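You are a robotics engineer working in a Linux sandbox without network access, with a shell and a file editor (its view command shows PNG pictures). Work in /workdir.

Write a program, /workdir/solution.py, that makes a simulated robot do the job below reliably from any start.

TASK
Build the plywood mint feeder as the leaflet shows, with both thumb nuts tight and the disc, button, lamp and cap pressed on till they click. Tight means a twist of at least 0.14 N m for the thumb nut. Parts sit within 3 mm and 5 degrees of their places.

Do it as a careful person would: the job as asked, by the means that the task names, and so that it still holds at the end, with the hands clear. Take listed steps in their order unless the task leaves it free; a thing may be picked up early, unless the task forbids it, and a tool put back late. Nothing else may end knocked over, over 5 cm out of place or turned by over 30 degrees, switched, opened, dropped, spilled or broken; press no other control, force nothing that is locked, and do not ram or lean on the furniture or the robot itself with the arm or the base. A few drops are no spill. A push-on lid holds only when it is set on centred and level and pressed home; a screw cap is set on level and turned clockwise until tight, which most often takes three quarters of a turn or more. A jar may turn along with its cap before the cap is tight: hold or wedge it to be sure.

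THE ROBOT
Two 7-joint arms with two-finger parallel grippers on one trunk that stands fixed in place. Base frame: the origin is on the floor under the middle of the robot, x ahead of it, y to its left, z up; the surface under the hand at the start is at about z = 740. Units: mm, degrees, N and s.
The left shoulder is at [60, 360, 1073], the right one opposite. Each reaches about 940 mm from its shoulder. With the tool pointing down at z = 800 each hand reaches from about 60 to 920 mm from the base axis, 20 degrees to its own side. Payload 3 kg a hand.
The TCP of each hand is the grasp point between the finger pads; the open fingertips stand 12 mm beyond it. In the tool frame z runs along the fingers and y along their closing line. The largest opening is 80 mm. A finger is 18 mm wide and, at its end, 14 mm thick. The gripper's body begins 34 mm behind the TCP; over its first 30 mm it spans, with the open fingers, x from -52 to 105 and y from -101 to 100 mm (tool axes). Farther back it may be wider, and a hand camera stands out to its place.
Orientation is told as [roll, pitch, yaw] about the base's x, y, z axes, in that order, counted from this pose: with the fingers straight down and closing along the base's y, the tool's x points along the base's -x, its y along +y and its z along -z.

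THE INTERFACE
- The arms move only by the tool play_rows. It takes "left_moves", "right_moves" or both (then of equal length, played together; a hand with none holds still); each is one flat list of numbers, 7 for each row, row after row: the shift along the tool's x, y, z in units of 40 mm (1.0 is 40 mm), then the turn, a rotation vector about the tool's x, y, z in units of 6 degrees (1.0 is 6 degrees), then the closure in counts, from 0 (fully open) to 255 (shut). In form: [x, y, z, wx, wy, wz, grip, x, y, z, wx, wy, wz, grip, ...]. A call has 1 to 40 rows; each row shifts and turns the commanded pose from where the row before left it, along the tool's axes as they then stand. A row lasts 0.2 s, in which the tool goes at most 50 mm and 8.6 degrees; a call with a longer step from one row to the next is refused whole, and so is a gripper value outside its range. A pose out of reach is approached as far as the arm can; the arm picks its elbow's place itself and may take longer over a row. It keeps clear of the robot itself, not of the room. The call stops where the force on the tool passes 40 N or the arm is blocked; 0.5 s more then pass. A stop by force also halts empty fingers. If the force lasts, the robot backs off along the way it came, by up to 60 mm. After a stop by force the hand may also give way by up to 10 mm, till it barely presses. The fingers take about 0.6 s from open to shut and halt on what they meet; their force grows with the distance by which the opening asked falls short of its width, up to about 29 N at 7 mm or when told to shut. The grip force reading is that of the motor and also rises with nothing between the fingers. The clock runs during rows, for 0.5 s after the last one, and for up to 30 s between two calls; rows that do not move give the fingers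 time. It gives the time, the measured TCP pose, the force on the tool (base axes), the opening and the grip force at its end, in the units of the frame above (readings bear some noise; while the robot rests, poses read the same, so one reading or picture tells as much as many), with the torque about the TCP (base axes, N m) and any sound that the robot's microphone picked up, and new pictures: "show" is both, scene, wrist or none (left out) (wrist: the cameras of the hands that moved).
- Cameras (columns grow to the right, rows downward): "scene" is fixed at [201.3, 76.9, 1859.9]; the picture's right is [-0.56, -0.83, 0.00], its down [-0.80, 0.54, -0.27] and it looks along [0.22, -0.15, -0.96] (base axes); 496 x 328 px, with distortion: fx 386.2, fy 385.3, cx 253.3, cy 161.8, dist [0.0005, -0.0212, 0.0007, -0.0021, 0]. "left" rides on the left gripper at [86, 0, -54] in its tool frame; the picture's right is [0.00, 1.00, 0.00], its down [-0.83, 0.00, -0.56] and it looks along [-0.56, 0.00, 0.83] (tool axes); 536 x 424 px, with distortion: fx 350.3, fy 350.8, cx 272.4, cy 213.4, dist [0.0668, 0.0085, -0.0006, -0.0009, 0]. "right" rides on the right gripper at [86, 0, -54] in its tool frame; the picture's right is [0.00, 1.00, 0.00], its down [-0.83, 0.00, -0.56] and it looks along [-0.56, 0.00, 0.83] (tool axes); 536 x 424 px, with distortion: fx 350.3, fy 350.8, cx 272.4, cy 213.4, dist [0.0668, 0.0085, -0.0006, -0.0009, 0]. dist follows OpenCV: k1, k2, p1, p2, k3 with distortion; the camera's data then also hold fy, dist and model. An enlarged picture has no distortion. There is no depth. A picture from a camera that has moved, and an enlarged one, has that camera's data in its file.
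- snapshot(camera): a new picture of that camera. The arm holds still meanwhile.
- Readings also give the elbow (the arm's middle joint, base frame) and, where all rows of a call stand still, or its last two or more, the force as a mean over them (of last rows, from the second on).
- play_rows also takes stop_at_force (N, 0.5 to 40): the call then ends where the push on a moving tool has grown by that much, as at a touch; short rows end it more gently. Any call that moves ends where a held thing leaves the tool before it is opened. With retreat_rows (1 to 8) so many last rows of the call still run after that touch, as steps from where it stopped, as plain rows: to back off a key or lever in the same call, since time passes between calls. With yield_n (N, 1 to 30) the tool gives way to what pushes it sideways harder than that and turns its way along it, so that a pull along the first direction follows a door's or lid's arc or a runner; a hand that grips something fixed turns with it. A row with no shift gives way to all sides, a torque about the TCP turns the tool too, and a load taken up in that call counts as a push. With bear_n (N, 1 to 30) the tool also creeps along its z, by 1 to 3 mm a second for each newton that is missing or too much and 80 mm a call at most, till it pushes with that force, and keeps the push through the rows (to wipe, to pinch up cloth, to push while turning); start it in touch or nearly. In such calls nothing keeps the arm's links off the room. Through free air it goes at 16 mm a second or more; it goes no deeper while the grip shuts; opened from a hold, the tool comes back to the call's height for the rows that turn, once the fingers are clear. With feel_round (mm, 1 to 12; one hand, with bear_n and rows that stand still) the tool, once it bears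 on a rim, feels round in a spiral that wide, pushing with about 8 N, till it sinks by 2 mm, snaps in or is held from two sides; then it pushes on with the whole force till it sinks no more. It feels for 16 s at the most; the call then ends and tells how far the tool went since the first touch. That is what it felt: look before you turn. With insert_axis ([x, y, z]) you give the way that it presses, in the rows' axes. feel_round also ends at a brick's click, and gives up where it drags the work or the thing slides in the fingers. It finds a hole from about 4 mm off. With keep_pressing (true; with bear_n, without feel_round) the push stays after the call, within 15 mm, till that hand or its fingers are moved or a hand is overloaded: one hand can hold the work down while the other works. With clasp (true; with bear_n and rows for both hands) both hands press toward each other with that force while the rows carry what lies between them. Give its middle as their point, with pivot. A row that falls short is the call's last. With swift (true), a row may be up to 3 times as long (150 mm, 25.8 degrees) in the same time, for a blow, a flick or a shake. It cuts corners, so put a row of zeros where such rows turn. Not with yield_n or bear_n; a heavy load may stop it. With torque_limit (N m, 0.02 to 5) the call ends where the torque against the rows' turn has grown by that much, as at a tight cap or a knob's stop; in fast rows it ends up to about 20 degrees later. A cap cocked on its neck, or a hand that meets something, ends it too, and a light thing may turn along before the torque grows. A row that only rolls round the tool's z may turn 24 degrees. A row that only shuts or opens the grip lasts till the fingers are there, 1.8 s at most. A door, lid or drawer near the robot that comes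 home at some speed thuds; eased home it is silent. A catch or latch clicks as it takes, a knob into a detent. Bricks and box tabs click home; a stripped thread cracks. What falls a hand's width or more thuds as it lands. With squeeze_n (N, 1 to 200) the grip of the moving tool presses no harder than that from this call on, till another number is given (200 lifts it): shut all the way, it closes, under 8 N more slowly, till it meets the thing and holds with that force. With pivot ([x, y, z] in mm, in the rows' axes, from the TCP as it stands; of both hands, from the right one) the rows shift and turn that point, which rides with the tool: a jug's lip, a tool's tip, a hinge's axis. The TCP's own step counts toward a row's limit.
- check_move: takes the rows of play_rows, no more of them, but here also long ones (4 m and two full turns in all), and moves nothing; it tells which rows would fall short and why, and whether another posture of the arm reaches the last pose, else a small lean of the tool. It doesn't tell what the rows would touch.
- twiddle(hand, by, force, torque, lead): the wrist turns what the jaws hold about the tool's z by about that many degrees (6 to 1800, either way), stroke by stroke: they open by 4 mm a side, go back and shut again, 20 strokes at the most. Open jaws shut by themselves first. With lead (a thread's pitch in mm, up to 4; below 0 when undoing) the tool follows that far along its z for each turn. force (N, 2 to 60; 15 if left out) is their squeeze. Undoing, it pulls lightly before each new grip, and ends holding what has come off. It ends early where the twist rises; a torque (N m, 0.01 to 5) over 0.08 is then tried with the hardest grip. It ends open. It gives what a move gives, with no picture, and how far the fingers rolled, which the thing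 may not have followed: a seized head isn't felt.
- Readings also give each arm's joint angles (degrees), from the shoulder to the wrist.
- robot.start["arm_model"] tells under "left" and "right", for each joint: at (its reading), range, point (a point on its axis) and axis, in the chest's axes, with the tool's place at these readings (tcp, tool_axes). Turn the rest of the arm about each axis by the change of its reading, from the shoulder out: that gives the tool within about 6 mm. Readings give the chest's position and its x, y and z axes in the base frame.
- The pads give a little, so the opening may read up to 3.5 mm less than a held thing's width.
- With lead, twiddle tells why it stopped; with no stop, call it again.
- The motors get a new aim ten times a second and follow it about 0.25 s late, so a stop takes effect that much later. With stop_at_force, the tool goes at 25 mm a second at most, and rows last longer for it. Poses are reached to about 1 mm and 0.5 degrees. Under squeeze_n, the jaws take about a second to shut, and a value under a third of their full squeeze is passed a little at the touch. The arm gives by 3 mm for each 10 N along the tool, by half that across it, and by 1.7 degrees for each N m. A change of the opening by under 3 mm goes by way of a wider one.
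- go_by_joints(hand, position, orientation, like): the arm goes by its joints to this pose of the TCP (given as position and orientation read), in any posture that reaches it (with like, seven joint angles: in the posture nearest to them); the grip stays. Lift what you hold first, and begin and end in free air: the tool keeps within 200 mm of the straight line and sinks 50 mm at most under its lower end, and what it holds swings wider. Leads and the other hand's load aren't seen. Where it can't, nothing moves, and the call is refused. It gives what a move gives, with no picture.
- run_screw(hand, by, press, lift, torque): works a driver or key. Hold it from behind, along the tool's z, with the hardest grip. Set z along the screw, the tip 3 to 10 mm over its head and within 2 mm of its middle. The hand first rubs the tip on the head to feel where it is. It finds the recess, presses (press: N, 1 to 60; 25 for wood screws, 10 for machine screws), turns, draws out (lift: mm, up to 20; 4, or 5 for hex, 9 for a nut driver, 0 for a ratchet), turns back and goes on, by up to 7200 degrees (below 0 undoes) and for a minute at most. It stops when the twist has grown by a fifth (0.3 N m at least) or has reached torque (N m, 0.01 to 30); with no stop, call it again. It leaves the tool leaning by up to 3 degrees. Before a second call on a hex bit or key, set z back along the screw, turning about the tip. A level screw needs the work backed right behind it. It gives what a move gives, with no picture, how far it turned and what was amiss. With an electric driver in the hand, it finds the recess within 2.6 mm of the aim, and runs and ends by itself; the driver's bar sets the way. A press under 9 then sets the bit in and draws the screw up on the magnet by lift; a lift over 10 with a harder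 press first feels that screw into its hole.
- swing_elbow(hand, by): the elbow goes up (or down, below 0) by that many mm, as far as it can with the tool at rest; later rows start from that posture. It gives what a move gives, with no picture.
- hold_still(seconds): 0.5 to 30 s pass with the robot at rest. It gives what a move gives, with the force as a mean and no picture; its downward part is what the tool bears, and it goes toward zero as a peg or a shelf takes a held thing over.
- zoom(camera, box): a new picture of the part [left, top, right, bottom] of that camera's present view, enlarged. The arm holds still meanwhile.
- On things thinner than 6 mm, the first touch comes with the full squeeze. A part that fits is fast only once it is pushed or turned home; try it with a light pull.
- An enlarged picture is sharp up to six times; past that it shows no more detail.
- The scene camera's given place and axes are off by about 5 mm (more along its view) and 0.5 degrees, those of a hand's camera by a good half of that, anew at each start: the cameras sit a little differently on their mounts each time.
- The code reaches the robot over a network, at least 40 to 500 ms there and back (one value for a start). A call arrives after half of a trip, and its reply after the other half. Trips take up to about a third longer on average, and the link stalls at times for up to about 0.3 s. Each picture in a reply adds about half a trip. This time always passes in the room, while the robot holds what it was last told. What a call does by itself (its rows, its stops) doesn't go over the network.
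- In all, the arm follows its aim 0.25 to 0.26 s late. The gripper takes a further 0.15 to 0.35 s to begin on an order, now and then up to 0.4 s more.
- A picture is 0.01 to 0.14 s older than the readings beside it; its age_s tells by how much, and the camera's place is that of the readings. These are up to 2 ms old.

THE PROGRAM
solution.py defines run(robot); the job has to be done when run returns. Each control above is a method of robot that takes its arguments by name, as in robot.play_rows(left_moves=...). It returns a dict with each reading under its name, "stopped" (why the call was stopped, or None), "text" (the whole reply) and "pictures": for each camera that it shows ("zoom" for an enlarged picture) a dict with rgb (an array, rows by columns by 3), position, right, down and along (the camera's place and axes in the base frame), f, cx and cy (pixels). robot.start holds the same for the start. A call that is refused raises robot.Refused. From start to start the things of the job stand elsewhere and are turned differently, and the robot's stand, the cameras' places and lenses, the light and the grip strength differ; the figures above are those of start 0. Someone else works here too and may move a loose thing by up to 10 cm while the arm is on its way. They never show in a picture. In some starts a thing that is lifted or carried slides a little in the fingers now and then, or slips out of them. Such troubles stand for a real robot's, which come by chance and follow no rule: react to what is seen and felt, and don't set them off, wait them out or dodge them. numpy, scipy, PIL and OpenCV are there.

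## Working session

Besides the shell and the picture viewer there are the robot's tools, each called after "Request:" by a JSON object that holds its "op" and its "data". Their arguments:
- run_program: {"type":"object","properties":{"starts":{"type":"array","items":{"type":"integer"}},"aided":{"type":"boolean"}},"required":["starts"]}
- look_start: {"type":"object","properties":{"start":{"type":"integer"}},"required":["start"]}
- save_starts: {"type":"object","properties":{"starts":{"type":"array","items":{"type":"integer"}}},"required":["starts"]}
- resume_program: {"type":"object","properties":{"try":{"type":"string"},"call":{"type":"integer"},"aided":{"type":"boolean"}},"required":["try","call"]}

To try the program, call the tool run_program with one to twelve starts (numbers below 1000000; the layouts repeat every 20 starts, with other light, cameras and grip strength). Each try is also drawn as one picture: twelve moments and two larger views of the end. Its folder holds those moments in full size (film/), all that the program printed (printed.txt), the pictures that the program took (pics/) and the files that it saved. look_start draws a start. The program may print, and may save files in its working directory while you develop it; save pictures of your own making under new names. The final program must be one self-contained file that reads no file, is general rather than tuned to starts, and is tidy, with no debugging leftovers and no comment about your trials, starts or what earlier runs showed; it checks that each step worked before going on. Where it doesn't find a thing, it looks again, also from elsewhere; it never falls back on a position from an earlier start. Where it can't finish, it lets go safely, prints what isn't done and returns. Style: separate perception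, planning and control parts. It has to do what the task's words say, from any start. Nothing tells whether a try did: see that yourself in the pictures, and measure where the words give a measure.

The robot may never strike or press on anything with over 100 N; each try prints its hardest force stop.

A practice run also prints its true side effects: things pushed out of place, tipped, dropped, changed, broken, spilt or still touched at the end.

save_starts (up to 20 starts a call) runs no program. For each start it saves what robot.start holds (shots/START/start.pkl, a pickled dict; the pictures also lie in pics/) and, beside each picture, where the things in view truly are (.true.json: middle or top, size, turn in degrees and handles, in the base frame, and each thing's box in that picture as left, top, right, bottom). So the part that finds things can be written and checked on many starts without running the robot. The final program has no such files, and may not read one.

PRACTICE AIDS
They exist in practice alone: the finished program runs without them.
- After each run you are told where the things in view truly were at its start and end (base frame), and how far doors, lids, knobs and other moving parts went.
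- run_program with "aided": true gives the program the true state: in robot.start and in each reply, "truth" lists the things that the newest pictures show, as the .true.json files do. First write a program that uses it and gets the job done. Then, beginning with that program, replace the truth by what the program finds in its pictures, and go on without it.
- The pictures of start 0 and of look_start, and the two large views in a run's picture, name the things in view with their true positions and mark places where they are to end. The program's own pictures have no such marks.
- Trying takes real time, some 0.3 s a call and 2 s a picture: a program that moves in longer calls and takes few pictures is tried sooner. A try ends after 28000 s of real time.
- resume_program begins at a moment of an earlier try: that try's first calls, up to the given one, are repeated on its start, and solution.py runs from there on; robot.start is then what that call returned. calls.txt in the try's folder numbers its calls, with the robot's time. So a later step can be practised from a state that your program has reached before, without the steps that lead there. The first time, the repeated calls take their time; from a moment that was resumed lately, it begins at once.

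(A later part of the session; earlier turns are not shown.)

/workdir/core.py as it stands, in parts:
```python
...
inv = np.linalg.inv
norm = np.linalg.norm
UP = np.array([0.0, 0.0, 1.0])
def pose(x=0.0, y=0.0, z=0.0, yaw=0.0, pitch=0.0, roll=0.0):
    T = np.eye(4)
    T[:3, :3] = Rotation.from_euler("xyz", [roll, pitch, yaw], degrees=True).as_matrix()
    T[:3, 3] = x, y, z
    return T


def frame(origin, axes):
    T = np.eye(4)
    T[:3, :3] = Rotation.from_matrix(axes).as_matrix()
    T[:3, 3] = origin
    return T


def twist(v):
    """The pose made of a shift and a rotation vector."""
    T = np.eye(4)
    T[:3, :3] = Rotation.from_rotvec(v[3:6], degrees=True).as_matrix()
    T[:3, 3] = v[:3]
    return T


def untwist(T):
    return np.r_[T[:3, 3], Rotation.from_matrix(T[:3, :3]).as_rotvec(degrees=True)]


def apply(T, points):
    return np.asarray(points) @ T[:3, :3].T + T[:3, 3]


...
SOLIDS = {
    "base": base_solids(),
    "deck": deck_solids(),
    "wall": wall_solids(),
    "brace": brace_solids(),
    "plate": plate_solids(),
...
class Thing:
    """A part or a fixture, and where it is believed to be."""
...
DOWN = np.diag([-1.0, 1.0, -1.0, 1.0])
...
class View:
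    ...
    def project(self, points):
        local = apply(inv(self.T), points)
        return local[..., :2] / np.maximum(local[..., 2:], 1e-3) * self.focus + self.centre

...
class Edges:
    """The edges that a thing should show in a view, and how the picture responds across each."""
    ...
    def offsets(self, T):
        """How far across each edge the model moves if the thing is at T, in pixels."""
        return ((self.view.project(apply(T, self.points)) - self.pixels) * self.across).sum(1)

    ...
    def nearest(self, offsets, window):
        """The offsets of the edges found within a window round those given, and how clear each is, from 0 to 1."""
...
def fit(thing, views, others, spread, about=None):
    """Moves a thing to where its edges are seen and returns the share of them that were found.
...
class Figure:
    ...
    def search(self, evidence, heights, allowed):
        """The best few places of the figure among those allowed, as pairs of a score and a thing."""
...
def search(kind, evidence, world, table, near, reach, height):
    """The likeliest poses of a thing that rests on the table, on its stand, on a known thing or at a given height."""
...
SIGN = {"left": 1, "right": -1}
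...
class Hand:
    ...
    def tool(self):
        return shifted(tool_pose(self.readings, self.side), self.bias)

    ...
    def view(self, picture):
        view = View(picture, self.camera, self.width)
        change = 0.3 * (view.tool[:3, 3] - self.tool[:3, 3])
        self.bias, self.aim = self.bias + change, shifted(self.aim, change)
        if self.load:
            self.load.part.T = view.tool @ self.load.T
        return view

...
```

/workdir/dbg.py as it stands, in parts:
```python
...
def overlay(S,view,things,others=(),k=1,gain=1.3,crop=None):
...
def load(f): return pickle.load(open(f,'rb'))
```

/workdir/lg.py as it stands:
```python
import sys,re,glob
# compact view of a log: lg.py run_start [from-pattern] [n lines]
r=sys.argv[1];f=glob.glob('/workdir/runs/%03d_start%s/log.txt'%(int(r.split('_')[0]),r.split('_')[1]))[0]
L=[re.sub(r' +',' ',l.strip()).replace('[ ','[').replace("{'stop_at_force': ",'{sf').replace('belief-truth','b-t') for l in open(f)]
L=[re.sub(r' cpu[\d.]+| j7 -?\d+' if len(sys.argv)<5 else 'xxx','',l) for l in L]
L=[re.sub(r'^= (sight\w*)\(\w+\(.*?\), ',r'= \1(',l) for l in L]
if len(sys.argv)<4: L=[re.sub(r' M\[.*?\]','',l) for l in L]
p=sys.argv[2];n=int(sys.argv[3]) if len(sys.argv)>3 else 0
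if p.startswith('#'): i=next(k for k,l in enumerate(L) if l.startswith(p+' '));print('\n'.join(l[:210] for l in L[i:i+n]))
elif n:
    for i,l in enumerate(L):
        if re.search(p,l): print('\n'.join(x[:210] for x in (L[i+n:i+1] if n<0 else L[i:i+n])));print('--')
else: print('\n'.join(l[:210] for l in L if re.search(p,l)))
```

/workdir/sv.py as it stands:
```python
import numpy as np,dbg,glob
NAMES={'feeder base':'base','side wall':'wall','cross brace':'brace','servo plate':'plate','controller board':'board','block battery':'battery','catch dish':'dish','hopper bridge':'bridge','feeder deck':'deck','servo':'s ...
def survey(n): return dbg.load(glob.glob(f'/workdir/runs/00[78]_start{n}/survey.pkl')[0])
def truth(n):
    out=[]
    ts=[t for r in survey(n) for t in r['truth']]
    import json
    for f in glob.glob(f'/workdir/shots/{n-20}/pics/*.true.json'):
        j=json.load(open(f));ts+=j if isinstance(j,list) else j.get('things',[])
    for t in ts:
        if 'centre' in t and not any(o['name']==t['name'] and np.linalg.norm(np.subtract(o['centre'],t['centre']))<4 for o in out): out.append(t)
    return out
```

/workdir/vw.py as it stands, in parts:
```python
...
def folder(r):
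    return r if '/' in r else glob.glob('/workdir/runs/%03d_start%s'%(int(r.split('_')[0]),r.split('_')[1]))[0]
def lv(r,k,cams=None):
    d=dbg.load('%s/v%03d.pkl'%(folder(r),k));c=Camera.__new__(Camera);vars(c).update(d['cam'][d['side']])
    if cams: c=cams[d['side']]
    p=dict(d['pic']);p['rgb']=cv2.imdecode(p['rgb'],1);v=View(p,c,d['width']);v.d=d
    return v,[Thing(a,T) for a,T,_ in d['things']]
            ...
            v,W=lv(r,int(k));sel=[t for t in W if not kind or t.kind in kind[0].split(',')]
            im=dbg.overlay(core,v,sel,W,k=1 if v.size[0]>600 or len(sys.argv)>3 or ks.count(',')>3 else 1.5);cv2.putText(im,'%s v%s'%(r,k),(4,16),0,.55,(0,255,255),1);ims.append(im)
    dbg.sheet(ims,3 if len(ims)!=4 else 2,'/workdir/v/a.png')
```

```bash
cd /workdir; cat > t23.py <<'EOF'
from vw import *
I=dbg.load(folder(sys.argv[1])+'/inn.pkl');J=[i for i in I if i[0]==sys.argv[2]]
for k,(a,b) in enumerate(zip(J,J[1:])):
    if not int(sys.argv[3])<=k<int(sys.argv[4]): continue
    off=untwist(inv(a[3])@a[4]);d=a[5];g=1. if a[2] or norm(off[:3])>2.5 or norm(off[3:])>1 else None
    print(k,'rows %2d stop %d'%b[1:3],b[4][:3,3].round(1),'dist %4.0f turn %3.0f'%(norm((b[4]-a[4])[:3,3]),norm(untwist(inv(a[4])@b[4])[3:])),'inn',(b[4]-b[3])[:3,3],untwist(b[4]@inv(b[3]))[3:],'doubt %.2f'%b[5])
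EOF
python3 t23.py 20_40 left 8 62; python3 lg.py 20_40 '#70' 8 1
```

```text
8 rows 12 stop 0 [472.9 -36.5 883.7] dist   90 turn  61 inn [ 1.01 -0.08 -0.39] [-0.21 -0.03 -0.07] doubt 0.45
9 rows 31 stop 0 [ 339.7  640.6 1050.8] dist  710 turn 160 inn [-0.35  0.57  0.76] [ 0.1 -0.1  0. ] doubt 0.42
10 rows 32 stop 0 [638.  -92.4 813. ] dist  826 turn  21 inn [-0.38 -0.6  -0.31] [ 0.09 -0.04  0.14] doubt 0.59
11 rows  5 stop 0 [639.2 -91.6 752.5] dist   61 turn   3 inn [ 0.93  0.3  -0.8 ] [ 0.1  -0.03 -0.03] doubt 0.63
12 rows  1 stop 0 [639.3 -91.4 752.5] dist    0 turn   0 inn [ 0.63  0.37 -0.46] [ 0.05 -0.02 -0.02] doubt 0.43
13 rows  3 stop 0 [640.1 -91.4 783.7] dist   31 turn   0 inn [1.23 0.26 0.89] [ 0.04 -0.01 -0.01] doubt 0.31
14 rows 27 stop 1 [659.5 322.7 858.9] dist  421 turn 133 inn [ 0.2   3.05 51.4 ] [-0.19  0.12  0.1 ] doubt 0.28
15 rows 13 stop 0 [492.9 -27.5 992.8] dist  410 turn  23 inn [-1.68 -1.15  1.82] [-0.09 -0.33 -0.  ] doubt 1.00
16 rows 24 stop 0 [ 340.2  639.5 1050.3] dist  687 turn 141 inn [ 0.17 -0.47  0.07] [0.  0.3 0. ] doubt 1.00
17 rows  0 stop 1 [ 662.9   90.8 1070.2] dist  637 turn  19 inn [ 322.76 -548.86   19.92] [ 0.25 19.41  0.25] doubt 0.65
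18 rows  0 stop 1 [ 663.5  278.8 1070.2] dist  188 turn   1 inn [  0.8 188.    0. ] [-0.47  0.6  -0.23] doubt 1.00
19 rows  0 stop 1 [ 662.3  470.6 1070.4] dist  192 turn   0 inn [ -1.2 191.8   0.2] [ 0.09 -0.   -0.03] doubt 1.00
20 rows  0 stop 1 [ 411.2  470.9 1055.9] dist  251 turn  14 inn [-251.     0.3  -14.6] [ 0.21 13.6  -0.19] doubt 1.00
21 rows  0 stop 1 [ 411.7  279.3 1058.1] dist  192 turn   1 inn [   0.4 -191.6    2.2] [-0.17  0.1   0.51] doubt 1.00
22 rows  0 stop 1 [ 410.8   89.9 1056.5] dist  189 turn   1 inn [  -0.8 -189.3   -1.6] [-0.08  0.1  -0.54] doubt 1.00
23 rows  8 stop 0 [493.3 149.3 898.2] dist  188 turn  14 inn [-1.54 -0.04 -0.87] [0.38 0.1  0.06] doubt 1.00
24 rows 18 stop 0 [ 339.   640.4 1051.4] dist  537 turn  20 inn [-0.95  0.41  1.16] [ 0.1 -0.1  0.1] doubt 0.56
25 rows 28 stop 0 [625.1  -3.6 822.7] dist  741 turn 131 inn [0.32 1.67 0.96] [-0.    0.    0.04] doubt 0.55
26 rows  5 stop 0 [623.8  -5.3 761.5] dist   61 turn   0 inn [-1.32  0.03 -0.25] [-0.    0.    0.28] doubt 0.60
27 rows  1 stop 0 [623.9  -5.2 761.5] dist    0 turn   0 inn [-0.66  0.12 -0.14] [-0.    0.    0.16] doubt 0.42
28 rows  3 stop 0 [624.6  -5.3 790.3] dist   29 turn   0 inn [ 0.24 -0.02 -1.3 ] [-0.    0.    0.11] doubt 0.31
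29 rows 12 stop 0 [445.4 -25.9 824. ] dist  184 turn  23 inn [1.1  0.7  0.21] [ 0.14  0.18 -0.21] doubt 0.28
30 rows  4 stop 0 [444.3 -26.2 776.2] dist   48 turn   0 inn [-0.41  0.17  0.19] [ 0.04  0.09 -0.18] doubt 0.40
31 rows  8 stop 1 [445.5 -26.7 768.1] dist    8 turn   0 inn [ 0.79 -0.33  3.09] [ 0.04  0.09 -0.18] doubt 0.34
32 rows  1 stop 0 [445.6 -26.7 768.1] dist    0 turn   0 inn [ 0.1  0.  -0. ] [ 0.  0. -0.] doubt 1.00
33 rows  6 stop 0 [445.  -25.2 827.3] dist   59 turn   0 inn [-0.55  1.5  -0.8 ] [ 0. -0.  0.] doubt 0.50
34 rows 15 stop 0 [521.3 309.  818.9] dist  343 turn  22 inn [-1.03  1.02 -1.33] [-0.29 -0.22  0.44] doubt 0.40
35 rows  5 stop 0 [520.4 307.7 760.3] dist   59 turn   1 inn [-2.23 -0.12  0.04] [-0.22  0.28  0.12] doubt 0.48
36 rows  1 stop 0 [520.5 307.9 760.4] dist    0 turn   1 inn [-1.29  0.13  0.12] [0.37 0.11 0.07] doubt 0.38
37 rows  6 stop 0 [520.5 307.4 819.9] dist   60 turn   0 inn [-0.92 -0.41 -0.41] [0.26 0.08 0.05] doubt 0.28
38 rows 30 stop 0 [522.3 306.7 820.2] dist    2 turn 180 inn [-0.33 -1.12 -0.06] [-0.09 -0.11 -0.08] doubt 0.30
39 rows  5 stop 0 [522.4 307.3 760. ] dist   60 turn   0 inn [-0.04 -1.01 -0.27] [-0.09 -0.11  0.05] doubt 0.49
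40 rows  1 stop 0 [522.5 307.3 760.2] dist    0 turn   0 inn [ 0.08 -0.62  0.03] [-0.06 -0.07  0.03] doubt 0.38
41 rows  3 stop 0 [522.4 307.8 790.2] dist   30 turn   0 inn [-0.05  0.06  0.02] [-0.04 -0.05  0.02] doubt 0.29
42 rows 31 stop 0 [488.2  40.  820.9] dist  272 turn 173 inn [ 1.36  1.42 -0.8 ] [0.21 0.09 0.39] doubt 0.27
43 rows  4 stop 0 [486.6  40.  774.5] dist   46 turn   3 inn [-0.61  0.68  0.6 ] [ 0.18 -0.04 -0.36] doubt 0.52
44 rows  8 stop 1 [487.2  39.6 773.6] dist    1 turn   0 inn [-0.01  0.28 10.7 ] [ 0.18 -0.04 -0.26] doubt 0.38
45 rows  8 stop 1 [487.7  39.3 768.5] dist    5 turn   0 inn [ 0.5 -0.3  6.9] [-0.41 -0.17  0.02] doubt 1.00
46 rows  2 stop 0 [488.5  41.9 767.9] dist    3 turn   1 inn [ 0.8  2.6 -0.6] [-0.31 -0.08 -1.09] doubt 1.00
47 rows  7 stop 1 [488.9  41.8 767.8] dist    0 turn   1 inn [ 0.4 -0.1  4.8] [ 0.19 -0.12  0.49] doubt 1.00
48 rows  9 stop 1 [489.3  41.5 767.6] dist    1 turn   0 inn [ 0.4 -0.3  7.4] [-0.  0. -0.] doubt 1.00
49 rows  1 stop 0 [489.3  41.5 767.6] dist    0 turn   0 inn [ 0. -0.  0.] [ 0.  0. -0.] doubt 1.00
50 rows  6 stop 0 [488.5  41.5 827.2] dist   60 turn   0 inn [-0.8  0.  -0.4] [-0.  0. -0.] doubt 0.50
51 rows  9 stop 0 [488.6 151.6 821.2] dist  110 turn   7 inn [-0.59  1.1   0.91] [0.12 0.08 0.07] doubt 0.40
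52 rows  5 stop 0 [489.8 150.9 760.4] dist   61 turn   0 inn [0.77 0.33 0.15] [0.22 0.06 0.03] doubt 0.40
53 rows  1 stop 0 [489.7 150.9 760.2] dist    0 turn   0 inn [ 0.41  0.21 -0.1 ] [0.04 0.06 0.02] doubt 0.35
54 rows  3 stop 0 [489.3 150.9 790.3] dist   30 turn   0 inn [-0.1   0.16  0.03] [0.13 0.02 0.01] doubt 0.27
55 rows 13 stop 0 [514.5 -38.5 822.1] dist  194 turn   6 inn [ 0.29  0.01 -0.13] [-0.1   0.01 -0.2 ] doubt 0.26
56 rows  4 stop 0 [513.4 -37.7 775.5] dist   47 turn   0 inn [-0.51  0.18  0.69] [ 0.08 -0.07 -0.24] doubt 0.40
57 rows  8 stop 1 [513.9 -38.3 767.1] dist    8 turn   0 inn [-0.01 -0.42  3.29] [-0.02 -0.06 -0.34] doubt 0.34
58 rows  1 stop 0 [513.9 -38.4 767.2] dist    0 turn   1 inn [ 0.  -0.1  0.1] [-0.1   0.01  0.5 ] doubt 1.00
59 rows  6 stop 0 [513.9 -39.2 826.7] dist   60 turn   0 inn [ 0.   -0.85 -0.45] [-0.05  0.    0.25] doubt 0.50
60 rows 29 stop 0 [371.3 126.2 869.7] dist  223 turn 175 inn [0.78 1.14 0.42] [-0.1   0.1  -0.13] doubt 0.40
61 rows  5 stop 0 [371.  125.4 809.1] dist   61 turn   0 inn [ 0.44  0.31 -0.18] [ 0.    0.1  -0.22] doubt 0.53
#70 254s L15 [520.9 308.8 819.1] F[0.3 -0.1 -0.1] M[0.02 0.01 0.01] w79.4 j7 -139
= sight(view44, 110) -> True (524.1 307.9 740.3 y94.1 t0.0) b-t [0.04 -0.17 -0.43] yaw 0.1 cpu0.3
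> grasp(battery(524.1 307.9 740.3 y94.1 t0.0), Grip, 38)
#72 257s L5 [519.9 307.6 760.7] F[0.1 -0.9 0.8] M[0.03 -0.03 0.01] w38.1 j7 -131 {sf6}
! grasp Setback the fingers touch something on their way to the battery
! take Setback the fingers touch something on their way to the battery
> release()
#73 258s L1 [520. 307.8 760.8] F[-0.1 -0.6 0.7] M[0. 0.04 0.03] w46.1 j7 -130
```

```bash
cd /workdir; cat > t24.py <<'EOF'
from vw import *
seqs=[]
for f in sys.argv[1:]:
  I=dbg.load(folder(f)+'/inn.pkl')
  for side in SIGN:
    J=[i for i in I if i[0]==side];S=[]
    for a,b in zip(J,J[1:]):
        # posterior aim of a
        off=untwist(inv(a[3])@a[4]);g=b[5];post=a[3]@twist(g*off)
        S.append((inv(post)@b[3],b[4],b[1],b[2]))
    seqs.append((J[0][4],S))
def run(qr,qd,qa,rot):
    out=[]
    for T,S in seqs:
        aim,d=T,1.
        for D,M,n,st in S:
            v=untwist(D);aim=aim@D;d+=qr+qd*norm(v[:3])+qa*norm(v[3:]);off=untwist(inv(aim)@M)
            if not st and n and 10<norm(v[:3])<70 and norm(v[3:])<6 and norm(off[:3])<6: out.append((*(M-aim)[:3,3],*off[3:]))
            g=1. if st or norm(off[:3])>4 else d/(d+1);aim=aim@twist(off*np.r_[[g]*3,[g if rot is None else rot if g<1 else 1]*3]);d=g
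    o=np.array(out);return np.sqrt((o**2).mean(0)),np.percentile(norm(o[:,:2],axis=1),[50,90,99]),len(o)
for p in [(.02,.0005,0,None),(.02,.005,0,None),(.02,.02,0,None),(.3,.005,0,None),(1,.02,0,None),(100,0,0,None),(0.01,.0001,0,None),(.02,.005,0,.2),(.02,.005,.02,None)]: print(p,*run(*p))
EOF
python3 t24.py 20_40 20_43 20_47 20_50
```

```text
(0.02, 0.0005, 0, None) [0.86 0.79 0.88 0.13 0.13 0.14] [0.88 1.8  2.64] 346
(0.02, 0.005, 0, None) [0.82 0.8  0.87 0.13 0.12 0.14] [0.89 1.76 2.64] 346
(0.02, 0.02, 0, None) [0.86 0.84 0.89 0.13 0.13 0.15] [0.92 1.89 2.79] 346
(0.3, 0.005, 0, None) [0.83 0.81 0.88 0.13 0.12 0.14] [0.91 1.77 2.7 ] 346
(1, 0.02, 0, None) [0.87 0.85 0.9  0.13 0.12 0.14] [0.92 1.89 2.83] 346
(100, 0, 0, None) [0.9  0.87 0.93 0.13 0.12 0.15] [0.95 1.95 2.96] 346
(0.01, 0.0001, 0, None) [0.92 0.81 0.91 0.13 0.13 0.15] [0.94 1.87 2.72] 346
(0.02, 0.005, 0, 0.2) [0.83 0.81 0.86 0.14 0.14 0.16] [0.9  1.74 2.62] 346
(0.02, 0.005, 0.02, None) [0.84 0.81 0.88 0.13 0.12 0.14] [0.89 1.77 2.65] 346
```

```bash
cd /workdir; cat > ins.py <<'EOF'
import sys,re,glob,numpy as np
# one line per insertion: lateral error and gap after each call
def vec(s): return np.array([float(x) for x in s.split()])
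for r in sys.argv[1:]:
    print('==',r);L=open(glob.glob('/workdir/runs/%03d_start%s/log.txt'%(int(r.split('_')[0]),r.split('_')[1]))[0]).read().split('\n');kind=None;on=False;q=''
    for l in L:
        l=l.strip();m=re.match(r'= sight_held\((\w+)\(.*-> ([\d.]+) .* t([\d.]+)\)',l)
        if m: kind=m[1];q='q%s t%s'%(m[2][1:],m[3])
        m=re.match(r'tool goal \[(.*)\]',l)
        if m: g=vec(m[1]);s='';on=True
        m=re.match(r'#(\d+) \d+s +([LR])\d+ \[(.*?)\]',l)
        if m and on:
            if not s: s='#'+m[1]+m[2]
            d=vec(m[3])-g;f=re.search(r"force': (\d+)",l)
            s+=' %s%.1f/%.1f%s%s'%('F:' if 'feel_round' in l else '',np.hypot(*d[:2]),d[2],'T'+f[1] if 'TOUCH' in l else '','*' if 'snap' in l else '')
        if on and re.match(r'[<!] insert',l): print('%-7s'%kind,q,s,'' if 'True' in l else 'FAILED');on=False
EOF
python3 ins.py 20_40 20_43 20_47 20_50
```

```text
== 20_40
dish    q.82 t0.6 #64L 0.4/8.2 0.9/0.1T4 
battery q.83 t3.1 #84L 0.9/8.6 0.3/7.7T4 0.5/2.6T8 F:2.9/2.0 3.0/1.9T4 3.0/1.7T12 
board   q.67 t0.3 #102L 0.5/8.7 0.4/0.3T4 
wall    q.92 t0.3 #116L 0.4/12.6 0.5/0.4T4 
wall    q.97 t0.3 #130L 0.6/11.6 0.4/0.3T4 
brace   q.97 t0.7 #144L 0.8/32.7 0.4/2.3T4 0.3/1.1T8 
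brace   q.95 t0.3 #160R 1.1/33.6 1.2/-0.2T4 
plate   q.97 t0.4 #175L 1.2/20.9 0.8/0.1T4 
servo   q.81 t1.3 #190R 0.4/30.8 0.7/-0.3T4 
deck    q.95 t0.5 #204R 0.6/8.4 1.0/0.2T4 
button  q.74 t3.3 #218R 0.7/21.0 0.3/0.1T4* 
lamp    q.73 t3.2 #233L 0.6/20.9 0.3/0.7T4* 
disc    q.80 t0.4 #247L 0.5/10.5 1.1/-0.2T4* 
spacer  q.97 t0.4 #261L 1.2/41.2 1.0/-0.3T4 
spacer  q.91 t1.7 #276R 0.7/42.3 0.3/-0.1T4 
bridge  q.98 t0.3 #291L 1.3/17.0 0.7/0.1T4 
nut     q.97 t0.3 #312R 0.9/7.2 0.2/0.2T4 
nut     q.96 t0.4 #347R 0.9/7.0 0.3/0.1T4 
tube    q.89 t0.7 #384R 0.7/27.9 0.2/24.1T4 0.4/24.1T6 0.6/0.4T8 
cap     q.97 t1.3 #401L 0.3/11.4 0.9/8.4T4 1.3/8.1T8 F:1.3/0.0* 
== 20_43
dish    q.76 t0.4 #40L 1.0/7.5 1.5/5.2T4 1.2/7.5 0.4/0.1T4 
battery q.86 t1.5 #56L 1.3/6.1 0.9/5.7T4 0.5/7.9 0.5/1.0T4 
board   q.77 t4.1 #83L 0.5/9.1 1.0/5.9T4 1.3/8.9 1.1/6.0T4 1.0/8.4 0.4/5.9T4 0.2/5.6T8 F:8.3/0.1 
wall    q.00 t0.3 #107R 1.1/10.6 0.2/-0.9T4 
wall    q.00 t0.5 #122L 1.6/12.3 0.8/7.9T4 0.9/12.3 0.4/0.3T4 
brace   q.90 t0.4 #139L 1.2/31.3 1.4/0.2T4 
brace   q.98 t0.9 #153L 1.2/32.5 0.7/0.4T4 
plate   q.96 t0.5 #167L 0.7/21.3 1.1/18.5T4 0.5/20.2 0.6/17.8T4 0.6/20.8 0.4/0.2T4 
servo   q.81 t0.9 #187R 1.2/30.8 0.6/-1.1T4 
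deck    q.97 t0.4 #201R 0.8/8.8 2.4/5.5T4 1.1/8.4 1.7/5.6T4 0.7/8.9 0.3/4.9T4 0.7/1.6T8 1.2/0.9 
button  q.70 t3.1 #221R 1.1/19.9 1.2/0.5T4* 
lamp    q.85 t5.0 #242R 2.0/23.1T4 0.9/22.9T6 1.5/22.8T8 FAILED
lamp    q.82 t0.1 #249R 0.7/19.8 1.3/5.8T4 1.7/5.5T6 1.3/5.5T8 FAILED
lamp    q.81 t0.4 #257R 1.1/23.1T4 1.8/23.0T6 2.3/22.9T8 FAILED
lamp    q.82 t0.1 #264R 1.1/22.9T4 1.3/22.9T6 1.1/22.9T8 FAILED
lamp    q.77 t0.2 #270R 1.0/15.5 0.8/4.7T4 0.9/4.7T6 FAILED
lamp    q.88 t5.5 #284R 1.3/20.5 1.3/5.4T4 1.5/5.3T6 1.6/5.2T8 FAILED
lamp    q.86 t0.4 #292R 0.8/20.2 1.0/5.8T4 1.3/5.6T6 1.0/5.2T8* 
disc    q.93 t0.3 #309L 0.7/10.8 0.5/-0.1T4* 
spacer  q.98 t0.9 #328R 0.3/41.5 0.5/0.2T4 
== 20_47
nut     q.94 t0.5 #33R 0.8/14.8 0.4/0.3T4 
dish    q.83 t0.4 #72L 0.6/9.1 1.0/2.1T4 0.9/2.1T8 0.3/0.3T12 
battery q.69 t0.4 #88L 1.0/9.1 0.8/-0.9T4 
board   q.76 t0.3 #102L 0.9/6.6 0.8/0.4T4 
wall    q.99 t0.3 #117R 1.0/12.1 0.1/0.6T4 
wall    q.00 t0.4 #131R 1.0/12.1 0.6/0.7T4 
brace   q.98 t0.6 #146R 0.4/32.4 0.6/1.5T4 0.5/1.5T8 0.6/1.4T12 
brace   q.97 t0.6 #162R 0.4/32.8 0.5/1.3T4 0.3/1.2T8 
plate   q.98 t0.3 #178L 0.7/20.5 0.5/0.2T4 
servo   q.70 t1.0 #192L 0.7/31.1 0.4/-0.4T4 
deck    q.95 t0.6 #207R 0.7/9.4 0.2/0.1T4 
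button  q.83 t3.4 #221R 0.3/20.9 0.8/17.4T4 0.7/21.0 0.3/0.7T4* 
lamp    q.73 t5.2 #237R 0.7/19.9 0.5/0.8T4* 
disc    q.91 t0.7 #252L 0.2/11.7 0.5/0.1T4* 
spacer  q.99 t0.4 #267R 0.6/42.1 0.3/0.3T4 
spacer  q.94 t1.4 #288L 0.6/41.1 2.4/-0.2T4 
bridge  q.97 t0.2 #302L 0.7/16.6 1.3/-0.0T4 
nut     q.90 t0.3 #317R 0.5/7.0 0.8/0.8T4 
nut     q.86 t0.0 #351R 1.7/7.4 0.5/0.4T4 
tube    q.88 t1.2 #388R 1.0/28.6 1.3/0.7T4 
cap     q.97 t1.6 #402R 1.0/13.9 0.3/2.0T4 0.2/2.0T8 0.4/1.0T14* 
== 20_50
spacer  q.96 t1.1 #40R 0.4/15.2 2.3/0.1T4 
dish    q.82 t0.6 #60L 0.6/7.4 1.3/-0.2T4 
battery q.68 t0.7 #74L 2.7/6.8 1.3/-0.9T4 
board   q.64 t0.2 #90L 2.1/7.7 0.4/4.9T4 0.4/0.1T8 
wall    q.94 t0.4 #106L 2.5/10.8 1.4/7.8T4 0.9/12.7 0.2/0.8T4 
wall    q.97 t0.4 #122L 2.4/10.6 2.9/8.4T4 0.4/12.0 0.5/6.8T4 0.4/0.4T8 
brace   q.90 t0.9 #139L 0.5/32.2 0.3/0.2T4 
brace   q.99 t0.8 #153L 0.7/32.8 0.7/1.0T4 
plate   q.94 t0.7 #167L 1.9/22.4 1.5/18.5T4 0.7/20.4 1.2/0.1T4 
servo   q.81 t1.0 #184R 0.8/30.2 0.5/25.3T4 0.6/-0.7 
deck    q.93 t0.2 #199R 0.9/7.4 1.7/6.0T4 0.9/9.4 1.9/0.2T4 
button  q.73 t3.4 #215R 0.9/19.2 0.4/0.1T4* 
lamp    q.72 t3.9 #235R 0.7/21.2 0.7/0.8T4* 
disc    q.90 t0.1 #250L 0.7/11.7 2.3/6.6T4 0.3/6.6T8 F:2.7/-0.8* 
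spacer  q.90 t0.5 #267R 0.6/40.8 1.2/0.1T4 
spacer  q.77 t0.6 #281R 1.3/42.1 0.7/39.9T4 1.1/42.9 0.6/0.6T4 
bridge  q.96 t0.7 #315L 0.7/17.0 0.5/0.2T4 
nut     q.91 t0.6 #330R 3.3/8.0 1.0/0.3T4 
nut     q.97 t0.2 #366R 1.2/14.2 1.0/0.1T4 
nut     q.89 t0.7 #385R 3.0/9.0 3.1/4.8T4 0.8/6.6 0.7/4.6T4 0.5/7.1 1.0/0.4T4 
tube    q.85 t1.0 #426R 1.7/28.5 1.1/0.7T4 
cap     q.91 t2.0 #440R 0.7/13.6 2.2/8.1T4 1.4/1.7T8 1.7/0.8T14* 
```

```bash
cd /workdir; python3 lg.py 20_43 '#228' 75 | cut -c1-170
```

```text
#228 551s R1 [685.3 -397.3 832.5] F[0.9 1.1 -0.7] M[0.01 0.06 0.03] w79.8
= sight(view69, 110) -> True (685.9 -395.3 739.8 y-171.5 t0.0)
> grasp(lamp(685.9 -395.3 739.8 y-171.5 t0.0), Grip, 28.20)
#230 555s R5 [684.4 -397.5 773.1] F[0.5 0.6 0.2] M[-0.01 -0.03 -0.01] w28.4 {sf6}
! grasp Setback the fingers touch something on their way to the lamp
! take Setback the fingers touch something on their way to the lamp
> release()
#231 556s R1 [684.9 -396.9 773. ] F[0. 0.4 -0.9] M[0.03 0.01 0. ] w35.8
#232 558s R6 [684.3 -396.1 830.7] F[0. 0.5 0.5] M[0.01 -0.01 0.02] w35.8
> take(way[lamp right w16 gap28 room8.0 c2.3 lean0 (526.6 -139.4 819.6 y118.6 t0.0)])
#234 562s R9 [685.8 -397. 834.7] F[0.3 -0.3 -0.4] M[-0.02 0.01 -0.03] w79.9
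= sight(view70, 110) -> True (685.7 -395.4 739.8 y-172.1 t0.0)
> grasp(lamp(685.7 -395.4 739.8 y-172.1 t0.0), Grip, 28.20)
#236 566s R5 [684.8 -394.7 774.5] F[-0.5 0.2 0.1] M[-0.03 -0.03 -0.06] w28.7 {sf6}
#237 567s R1 [684.8 -394.8 774.6] F[0.7 0.3 0.5] M[0.03 -0.03 -0.04] w15.2
#238 569s R3 [685.9 -396.6 804.4] F[-0.5 0.4 -0.6] M[0.05 -0.01 -0.03] w15.2 {sf12}
> seat(right, step:lamp, -150.00)
#239 572s R15 [527.4 -138.3 908.4] F[0.3 0.6 -1. ] M[0. 0. -0.03] w15.2
= sight_held(view71, False) -> 0.85 (525.4 -141.4 877.5 y118.4 t5.0)
= sight_feeder(view72, 0.50) -> True deck(506.1 -65.5 831.2 y-91.4 t0.0) b-t [0.07 0.45 -1.19] yaw -0.4
tool goal [529.72 -133.95 849.76]
> insert((526.2 -139.1 819.3 y118.6 t0.0), 18.00, [2], True)
#242 577s R3 [531.6 -134.6 872.9] F[0.6 -0.4 0.6] M[-0.03 -0.02 -0.02] w15.2 {sf4} TOUCH
#243 579s R15 [530.5 -133.6 872.7] F[-0.7 0.4 0.6] M[-0.03 -0.01 -0.02] w15.2 {sf6} TOUCH
#244 580s R15 [531.2 -134. 872.6] F[1.2 -0.1 3. ] M[-0.01 0. -0.03] w15.2 {sf8} TOUCH
< insert False
#245 582s R3 [530.4 -135.2 895.8] F[0. -0.1 -0.2] M[-0.02 -0.02 0. ] w15.2 {sf12}
#246 583s R1 [529.2 -133.9 903.4] F[0.3 -0.1 -0.8] M[0.01 0.03 -0.01] w15.2
= sight_held(view73, True) -> 0.82 (525.7 -139.0 873.4 y118.6 t0.1)
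= sight_feeder(view74, 0.50) -> True deck(505.9 -65.6 831.6 y-91.3 t0.0) b-t [-0.1 0.4 -0.81] yaw -0.3
tool goal [529.78 -134. 849.95]
> insert((526.3 -139.1 819.7 y118.7 t0.0), 18.00, [2], True)
#249 587s R3 [529.8 -133.3 869.7] F[-1.7 -0.7 0.2] M[-0.02 0.07 -0.01] w15.2 {sf4}
#250 590s R15 [529. -132.9 855.7] F[-1.6 -1.5 0.5] M[0.05 0. 0. ] w15.2 {sf4} TOUCH
#251 592s R6 [528.9 -132.6 855.5] F[-1. -0.3 2. ] M[-0.02 0. -0.02] w15.2 {sf6} TOUCH
#252 593s R7 [529. -132.9 855.5] F[-1.4 0.1 1.6] M[0.01 0.04 -0.03] w15.2 {sf8} TOUCH
< insert False
#253 595s R3 [530.1 -135.3 877.1] F[-1. -0.1 -0.4] M[0. -0.04 0. ] w15.2 {sf12}
#254 596s R2 [528. -134.1 906.1] F[-0.6 0.2 0.4] M[-0.02 -0.02 0.02] w15.2
= sight_held(view75, True) -> 0.81 (524.3 -138.7 876.0 y118.7 t0.4)
= sight_feeder(view76, 0.50) -> True deck(506.2 -65.5 831.6 y-91.1 t0.0) b-t [0.19 0.46 -0.8 ] yaw -0.1
tool goal [530.32 -134.01 849.91]
> insert((526.8 -138.9 819.7 y118.9 t0.0), 18.00, [2], True)
#257 600s R3 [531.3 -133.5 873. ] F[0.2 0.4 1.1] M[0.03 0. 0.02] w15.2 {sf4} TOUCH
#258 602s R15 [531.2 -132.4 872.9] F[0.1 0.2 1. ] M[0.02 -0.01 0. ] w15.2 {sf6} TOUCH
#259 604s R15 [531.3 -131.9 872.8] F[0.2 -0.9 3.1] M[-0.04 0.04 0.02] w15.2 {sf8} TOUCH
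< insert False
#260 605s R3 [531.4 -133.6 896.2] F[0. -0.2 0.7] M[-0.01 0. -0.01] w15.2 {sf12}
#261 606s R1 [528.8 -134. 904.9] F[0.3 -0.8 -0.6] M[0.01 0.03 0.03] w15.2
= sight_held(view77, True) -> 0.82 (525.4 -138.9 874.8 y119.1 t0.1)
= sight_feeder(view78, 0.50) -> True deck(506.2 -65.6 831.4 y-91.1 t0.0) b-t [0.26 0.38 -0.96] yaw -0.1
tool goal [530.34 -134.09 849.77]
> insert((526.8 -139.0 819.5 y118.9 t0.0), 18.00, [2], True)
#264 611s R3 [529.3 -133.6 872.7] F[0.7 0.1 1.9] M[-0.03 -0.01 0. ] w15.2 {sf4} TOUCH
#265 613s R15 [529.5 -133.1 872.7] F[0.5 -0.5 2.8] M[0.03 0.04 0. ] w15.2 {sf6} TOUCH
#266 614s R15 [530.1 -133. 872.7] F[-0.2 0.1 2.9] M[0. -0.03 -0.01] w15.2 {sf8} TOUCH
< insert False
#267 616s R3 [529.4 -133.3 894.4] F[-0.5 -0.4 -0.5] M[0. 0. -0.02] w15.2 {sf12}
! seat Setback the lamp does not go home
> let_go(right)
> set_down(right, (685.7 -395.4 739.8 y-172.1 t0.0))
#268 620s R15 [680.8 -392. 824.2] F[-1.2 0.6 -0.6] M[-0.02 -0.04 0.02] w15.2
= sight_held(view79, False) -> 0.77 (684.5 -397.2 794.0 y-172.2 t0.2)
tool goal [682.09 -390.47 770.1 ]
> insert((685.7 -395.4 739.8 y-172.1 t0.0), 12, [1])
#270 623s R3 [682. -391.5 785.6] F[0.7 -0.6 -0.1] M[0.01 0.03 -0.05] w15.2 {sf4}
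#271 626s R12 [682.9 -390.3 774.8] F[0. 0.9 1.6] M[0.02 0. 0.02] w15.2 {sf4} TOUCH
#272 627s R6 [682.9 -390.2 774.8] F[-0.8 0.3 -0.1] M[0.02 -0.01 -0.02] w15.2 {sf6} TOUCH
< insert False
> release()
#273 628s R1 [682.1 -389.8 775. ] F[0.7 -0.1 0.7] M[-0.01 0.01 -0.01] w22.9
#274 630s R6 [682.2 -390.9 835. ] F[0.7 0.1 -0.3] M[0. -0.01 -0.02] w22.9
> take(way[lamp right w16 gap28 room8.0 c2.3 lean0 (526.8 -139.0 819.5 y118.9 t0.0)])
#276 634s R10 [685.1 -395.9 832. ] F[0.2 0.3 1. ] M[0.01 -0.01 0. ] w80.1
= sight(view80, 110) -> True (683.7 -393.5 739.8 y-173.8 t0.0)
```

```bash
cd /workdir; python3 - <<'EOF'
s=open('vw.py').read()
s=s.replace("            im=dbg.overlay(core,v,sel,W,k=1 if v.size[0]>600 or len(sys.argv)>3 or ks.count(',')>3 else 1.5)","""            if kind and '+' in kind[0]:
                t=min([t for t in W if t.kind==kind[0].split(',')[0]],key=lambda t:norm(t.middle-v.tool[:3,3]));print(k,fit(t,[v],[o for o in W if o is not t],(2,.5,2,1,3,2),v.tool),untwist(inv(v.tool)@t.T@DOWN))
            im=dbg.overlay(core,v,sel,W,k=1)""")
open('vw.py','w').write(s)
EOF
python3 vw.py 20_43:70:lamp 20_43:71,73:lamp,+ 20_43:72:lamp,deck  20_43:66:button,+ 20_47:83:lamp,+; python3 lg.py 20_47 'sight_held' | sed -n 12,13p
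```

```text
71 0.7260458636873177 [  0.65  -0.39  34.23   2.82  -2.63 -59.08]
73 0.8285364845123614 [  3.4   -0.13  30.88   3.57  -4.23 -59.37]
66 0.7297350261229503 [-0.83  1.07 37.25 -3.96 -1.42 90.52]
83 0.7321524510184615 [   0.49    0.37   31.67    8.22   -1.18 -165.65]
= sight_held(view79, False) -> 0.83 (413.5 -85.6 875.8 y-87.9 t3.4) b-t [0.37 0.67 0.37] yaw -77.9
= sight_held(view83, False) -> 0.73 (456.7 -85.3 876.5 y122.0 t5.2)
```

View /workdir/v/a.png

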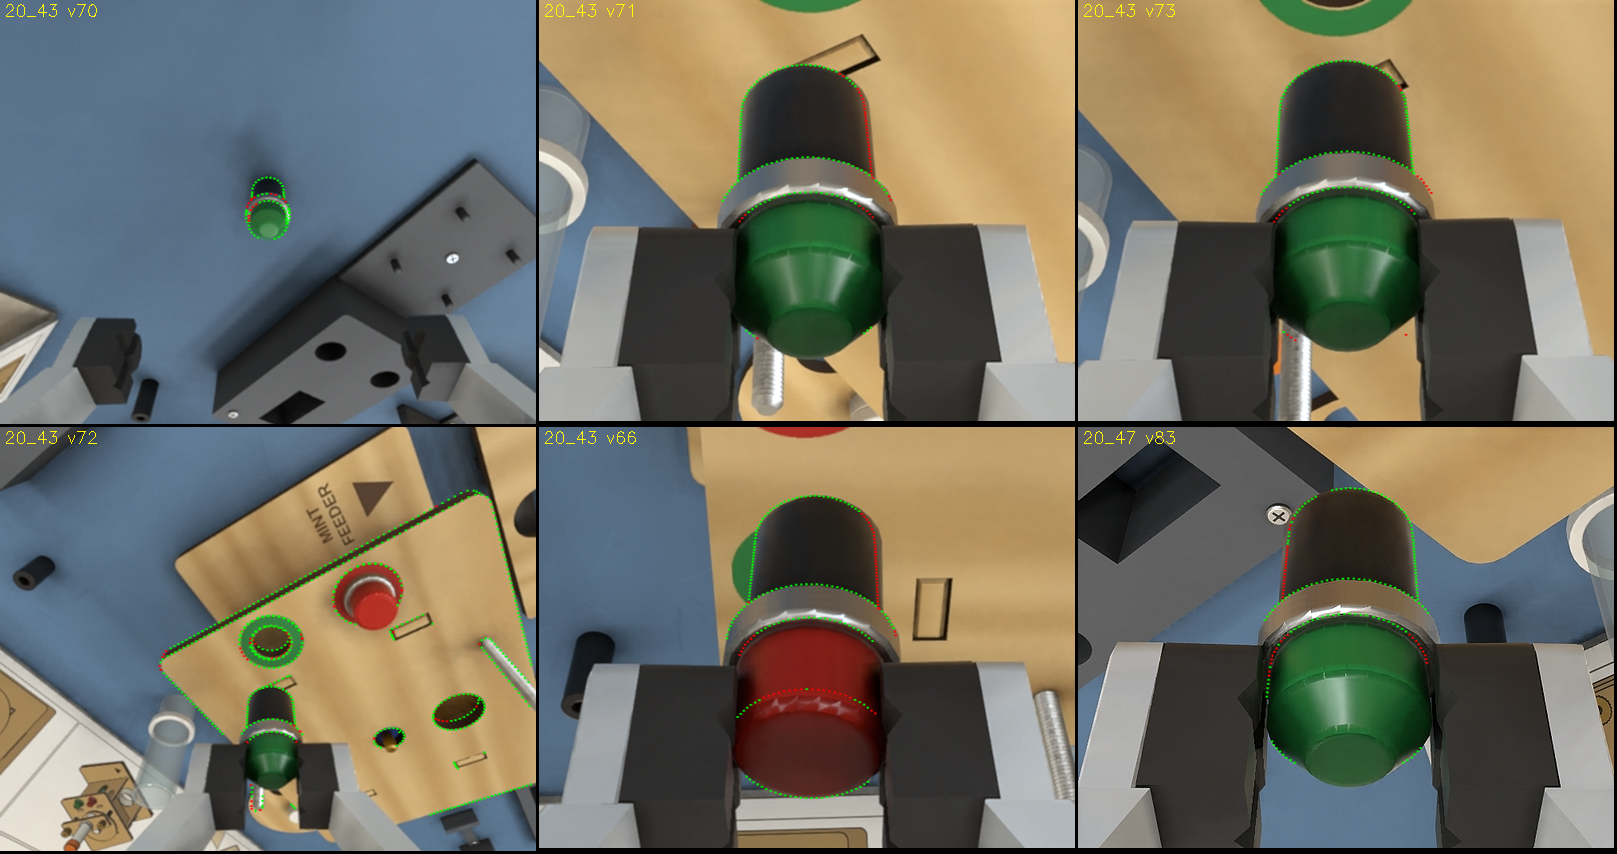

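```bash
cd /workdir; python3 -c "
from sv import *
seen={}
for n in range(20,40):
  for t in truth(n): seen.setdefault(t['name'],t)
for k,t in seen.items(): print(k,{a:b for a,b in t.items() if a not in('name','box','centre')})
" | cut -c1-200
cat > ms.py <<'EOF'
# joint measurement of a kind's dimensions: ms.py kind runs...
from vw import *
import re
def collect(kind,runs):
    out=[]
    for r in runs:
        L=open(folder(r)+'/log.txt').read()
        for m in re.finditer(r'= (sight|sight_held|sight_fitted)\(%s\((\S+) (\S+) (\S+) y(\S+) t(\S+)\), view(\d+), *(\w*)|= (sight_fitted)\(%s\((\S+) (\S+) (\S+) y(\S+) t(\S+)\), view(\d+)'%(kind,kind),L):
            g=[x for x in m.groups() if x is not None]
            if g[0]=='sight' and g[7]!='110' or g[0]=='sight_held' and g[7]!='False': continue
            v,W=lv(r,int(g[6]));p=np.array(g[1:4],float);t=min([t for t in W if t.kind==kind],key=lambda t:norm(t.T[:3,3]-p))
            if g[0]!='sight_held':
                if g[0]=='sight':
                    if t.T[2,2]<.9: continue
                else: t.T=pose(*p,float(g[4]))
            out.append((g[0],v,t,[o for o in W if o is not t],r,int(g[6])))
    return out
SP={'sight':(1.5,1.5,.3,0,0,2),'sight_fitted':(.7,.7,.4,.3,.3,1),'sight_held':(.8,.3,.8,.3,.7,.5)}
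def measure(kind,S,rounds=3):
    for it in range(rounds):
        sol=SOLIDS[kind];P=len(sol)*8;A=np.eye(P)*.5;b=np.zeros(P);qs=[]
        for mode,v,t0,oth,*_ in S:
            t=Thing(kind,t0.T);about=v.tool if mode=='sight_held' else frame(t.T[:3,3],np.eye(3));sp=np.maximum(SP[mode],1e-3)
            qs.append(fit(t,[v],oth,sp,about));e=Edges(v,t,oth,1.2)
            if len(e.points)<5: continue
            seen,clear=e.nearest(np.zeros(len(e.points)),np.maximum(.8*e.scale,2));p=e.points;J=np.zeros((len(p),P))
            def d(dv): return ((v.project(apply(t.T,p+.01*dv))-e.pixels)*e.across).sum(1)*100
            for k,s in enumerate(sol):
                if not s.exact: continue
                q=apply(inv(s.at),p);R=s.at[:3,:3].T
                off=q[:,None,:2]-s.start;al=np.clip((off*s.along).sum(2),0,s.length);dist=norm(off-al[...,None]*s.along,axis=2);w=dist.argmin(1)
                on=(dist.min(1)<1e-3)&(q[:,2]>s.low-1e-3)&(q[:,2]<s.high+1e-3);n=np.c_[s.normal[w],np.zeros(len(p))];outer=w<len(s.loops[0]);rnd=not s.crease.any() and abs(np.ptp(s.bounds,axis=0)[0]/np.ptp(s.bounds,axis=0)[1]-1)<.05
                J[:,8*k]=d(np.tile(UP,(len(p),1))@R)*on*(abs(q[:,2]-s.low)<1e-3);J[:,8*k+1]=d(np.tile(UP,(len(p),1))@R)*on*(abs(q[:,2]-s.high)<1e-3)
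                J[:,8*k+3]=d(-n@R/2)*on*~outer
                if rnd: J[:,8*k+2]=d(n@R/2)*on*outer
                else:
                    for j in range(4): ax=j//2;J[:,8*k+4+j]=d(np.tile(np.eye(3)[ax],(len(p),1))@R)*on*outer*(abs(q[:,ax]-s.bounds[j%2,ax])<1e-3)
            K=np.stack([e.offsets(about@twist(.01*dd)@inv(about)@t.T)*100 for dd in np.eye(6)],1);x0=untwist(inv(about)@t.T@inv(t0.T)@about)
            F=np.c_[J,K];x=np.zeros(P+6);noise=np.maximum(.1*e.scale,.4)
            for _ in range(4):
                w=e.weight*clear/(noise**2+(seen-F@x)**2)*min(.3,60/len(p));H=F.T@(F*w[:,None]);g=F.T@(w*seen);H[P:,P:]+=np.diag(sp**-2.);g[P:]-=x0/sp**2
                x=np.linalg.solve(H+np.diag(np.r_[np.ones(P)*2,np.zeros(6)]),g)
            Hi=np.linalg.inv(H[P:,P:]);A+=H[:P,:P]-H[:P,P:]@Hi@H[P:,:P];b+=g[:P]-H[:P,P:]@Hi@g[P:]
        x=np.linalg.solve(A,b);sd=np.sqrt(np.diag(np.linalg.inv(A)))
        print(kind,'q',' '.join('%s %.2f'%(m,np.mean([q for q,s in zip(qs,S) if s[0]==m] or [0])) for m in SP))
        for k,s in enumerate(sol):
            cur=[s.low,s.high,np.ptp(s.bounds,axis=0)[0],np.ptp(s.loops[1],axis=0)[0] if len(s.loops)>1 else 0,*s.bounds[:,0],*s.bounds[:,1]]
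            if s.exact: print('  ',k,s.face,'  '.join('%s %.1f%+.2f'%(n,c,x[8*k+j]) for j,(n,c) in enumerate(zip('low high D d x0 x1 y0 y1'.split(),cur)) if sd[8*k+j]<.6))
        return
if __name__=='__main__':
    for kind in sys.argv[1].split(','): measure(kind,collect(kind,sys.argv[2:]))
EOF
R="20_40 20_43 20_47 20_50"; python3 ms.py button,lamp,battery,board,dish $R > p1.txt & python3 ms.py servo,disc,tube,cap,nut,spacer,bridge,plate $R; wait; cat p1.txt
```

```text
feeder base {'size': [210.0, 150.0, 22.0], 'yaw': -94.0, 'tilt': 0, 'foot_top_z': [740.0, 762.0]}
side wall {'size': [6.0, 134.0, 94.0], 'yaw': -90.0, 'tilt': 0, 'foot_top_z': [743.0, 837.0]}
cross brace {'size': [130.0, 6.0, 30.0], 'yaw': -90.0, 'tilt': 0, 'foot_top_z': [743.0, 773.0]}
servo plate {'size': [124.0, 42.0, 6.0], 'yaw': -90.0, 'tilt': 0, 'foot_top_z': [756.0, 762.0]}
controller board {'size': [70.0, 46.0, 12.0], 'yaw': -101.0, 'tilt': 0, 'foot_top_z': [750.0, 762.0]}
block battery {'size': [26.0, 48.0, 18.0], 'yaw': 94.0, 'tilt': 0, 'foot_top_z': [740.0, 757.0]}
catch dish {'size': [52.0, 52.0, 20.0], 'yaw': -93.0, 'tilt': 0, 'foot_top_z': [740.0, 760.0]}
hopper bridge {'size': [40.0, 138.0, 6.0], 'yaw': 0.0, 'tilt': 0, 'foot_top_z': [756.0, 762.0]}
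feeder deck {'size': [180.0, 144.0, 46.0], 'yaw': -90.0, 'tilt': 0, 'foot_top_z': [762.0, 808.0]}
servo {'size': [54.0, 20.0, 53.0], 'yaw': -151.0, 'tilt': 0, 'foot_top_z': [740.0, 793.0]}
spacer {'size': [13.0, 13.0, 25.0], 'yaw': 100.0, 'tilt': 0, 'foot_top_z': [740.0, 765.0]}
hopper tube {'size': [35.0, 35.0, 85.0], 'yaw': 48.0, 'tilt': 0, 'foot_top_z': [740.0, 825.0]}
start button {'size': [20.0, 20.0, 32.0], 'yaw': -32.0, 'tilt': 0, 'foot_top_z': [740.0, 772.0]}
pilot lamp {'size': [20.0, 20.0, 32.0], 'yaw': 150.0, 'tilt': 0, 'foot_top_z': [740.0, 772.0]}
thumb nut {'size': [20.0, 20.0, 14.0], 'yaw': 67.0, 'tilt': 0, 'foot_top_z': [740.0, 754.0]}
pocket disc {'size': [104.0, 104.0, 18.0], 'yaw': -88.0, 'tilt': 0, 'foot_top_z': [740.0, 758.0]}
hopper cap {'size': [34.0, 34.0, 13.0], 'yaw': 25.0, 'tilt': 0, 'foot_top_z': [740.0, 753.0]}
servo q sight 0.90 sight_fitted 0.87 sight_held 0.78
   0 blue low 0.0+0.53  high 37.6-0.37  x0 -19.7+0.16  x1 19.7-0.13  y0 -9.8-0.05  y1 9.8-0.02
   1 blue low 27.0-0.50  high 29.1+0.13  x0 -26.9+0.52  x1 26.9-0.57  y0 -9.4-0.01  y1 9.4-0.08
   2 blue high 42.0-0.28  D 12.7-0.42
   3 brass low 42.0+0.02  high 52.4-0.48  D 5.6+0.09
disc q sight 0.86 sight_fitted 0.89 sight_held 0.88
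   0 wood low 0.0-0.08  high 5.0-0.29  D 104.0-0.18  d 23.8-0.10
   1 white low 5.0-0.01  high 16.9-0.07  D 21.9-0.16
tube q sight 0.93 sight_fitted 0.92 sight_held 0.87
   0 clear low 0.0+0.15  high 85.0+0.01  D 27.9-0.08
   1 white low 24.4+0.00  high 29.2-0.17  D 34.9-0.01  d 27.9-0.13
cap q sight 0.94 sight_fitted 0.95 sight_held 0.95
   0 orange low 0.0+0.05  D 33.9-0.13
   1 orange high 11.9+0.04  D 33.9-0.13
nut q sight 0.91 sight_fitted 0.85 sight_held 0.92
   1 brass low 4.0+0.03  high 14.0-0.01  D 19.7-0.07  d 5.7-0.04
spacer q sight 0.85 sight_fitted 0.72 sight_held 0.91
   0 black low 0.0+0.24  high 25.0+0.25  D 13.0-0.25  d 5.8+0.15
bridge q sight 0.94 sight_fitted 0.87 sight_held 0.97
   0 wood low 0.0-0.06  high 6.0-0.27  d 28.8-0.04  x0 -20.0-0.11  x1 20.0+0.11  y0 -69.0-0.08  y1 69.0+0.09
plate q sight 0.88 sight_fitted 0.90 sight_held 0.96
   0 wood low 0.0-0.17  high 6.0-0.31  d 41.0+0.06  x0 -62.0-0.01  x1 62.0+0.03  y0 -21.0-0.08  y1 21.0+0.06
button q sight 0.76 sight_fitted 0.84 sight_held 0.66
   0 black low 0.0+1.17  D 15.2+0.10
   1 steel low 18.0-0.10  high 21.5-0.29  D 19.1+0.07
   2 red low 21.5-0.64  high 31.2-0.09  D 16.2-0.32
lamp q sight 0.79 sight_fitted 0.91 sight_held 0.69
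   0 black low 0.0+0.70  D 15.2+0.38
   1 steel low 18.0-0.37  high 21.5-0.60  D 19.1+0.24
   2 green low 21.5-0.96  high 27.6-0.13  D 16.2-0.33
battery q sight 0.70 sight_fitted 0.67 sight_held 0.79
   0 slate low 0.0-0.31  high 16.5-0.39  x0 -13.0+0.04  x1 13.0-0.10  y0 -21.0+0.04  y1 24.0-1.81
   1 white low 16.5+0.46  high 16.6+0.14  x0 -13.0+0.04  x1 13.0-0.06  y0 -21.0-1.18  y1 -12.4-0.98
board q sight 0.69 sight_fitted 0.66 sight_held 0.60
   0 circuit low 0.0-0.05  high 1.6-0.09  d 3.3-0.05  x0 -34.0+0.13  x1 34.0+0.00  y0 -23.0-0.03  y1 23.0-0.09
   1 steel low 1.6+0.01  high 12.0+0.16  x0 -35.9+0.19  x1 -20.1-0.03  y0 -5.9-0.05  y1 5.9-0.04
   2 black low 1.6-0.04  high 5.6+0.07  x0 -6.8+0.14  x1 27.0-0.29  y0 -11.4+0.04  y1 -3.0+0.02
   3 black low 1.6-0.20  high 9.8+0.11  x0 -20.7-0.03  x1 25.1-0.25  y0 -22.3-0.03  y1 -19.7-0.03
   4 black low 1.6-0.10  high 9.8+0.11  x0 -20.7+0.02  x1 25.1-0.17  y0 19.7+0.02  y1 22.3-0.08
dish q sight 0.88 sight_fitted 0.79 sight_held 0.81
   0 white low 0.0-0.03  high 3.2-0.19  D 51.8+0.07
   1 white low 3.2-0.39  high 20.1-0.33  D 51.8+0.12  d 45.9-0.15
```

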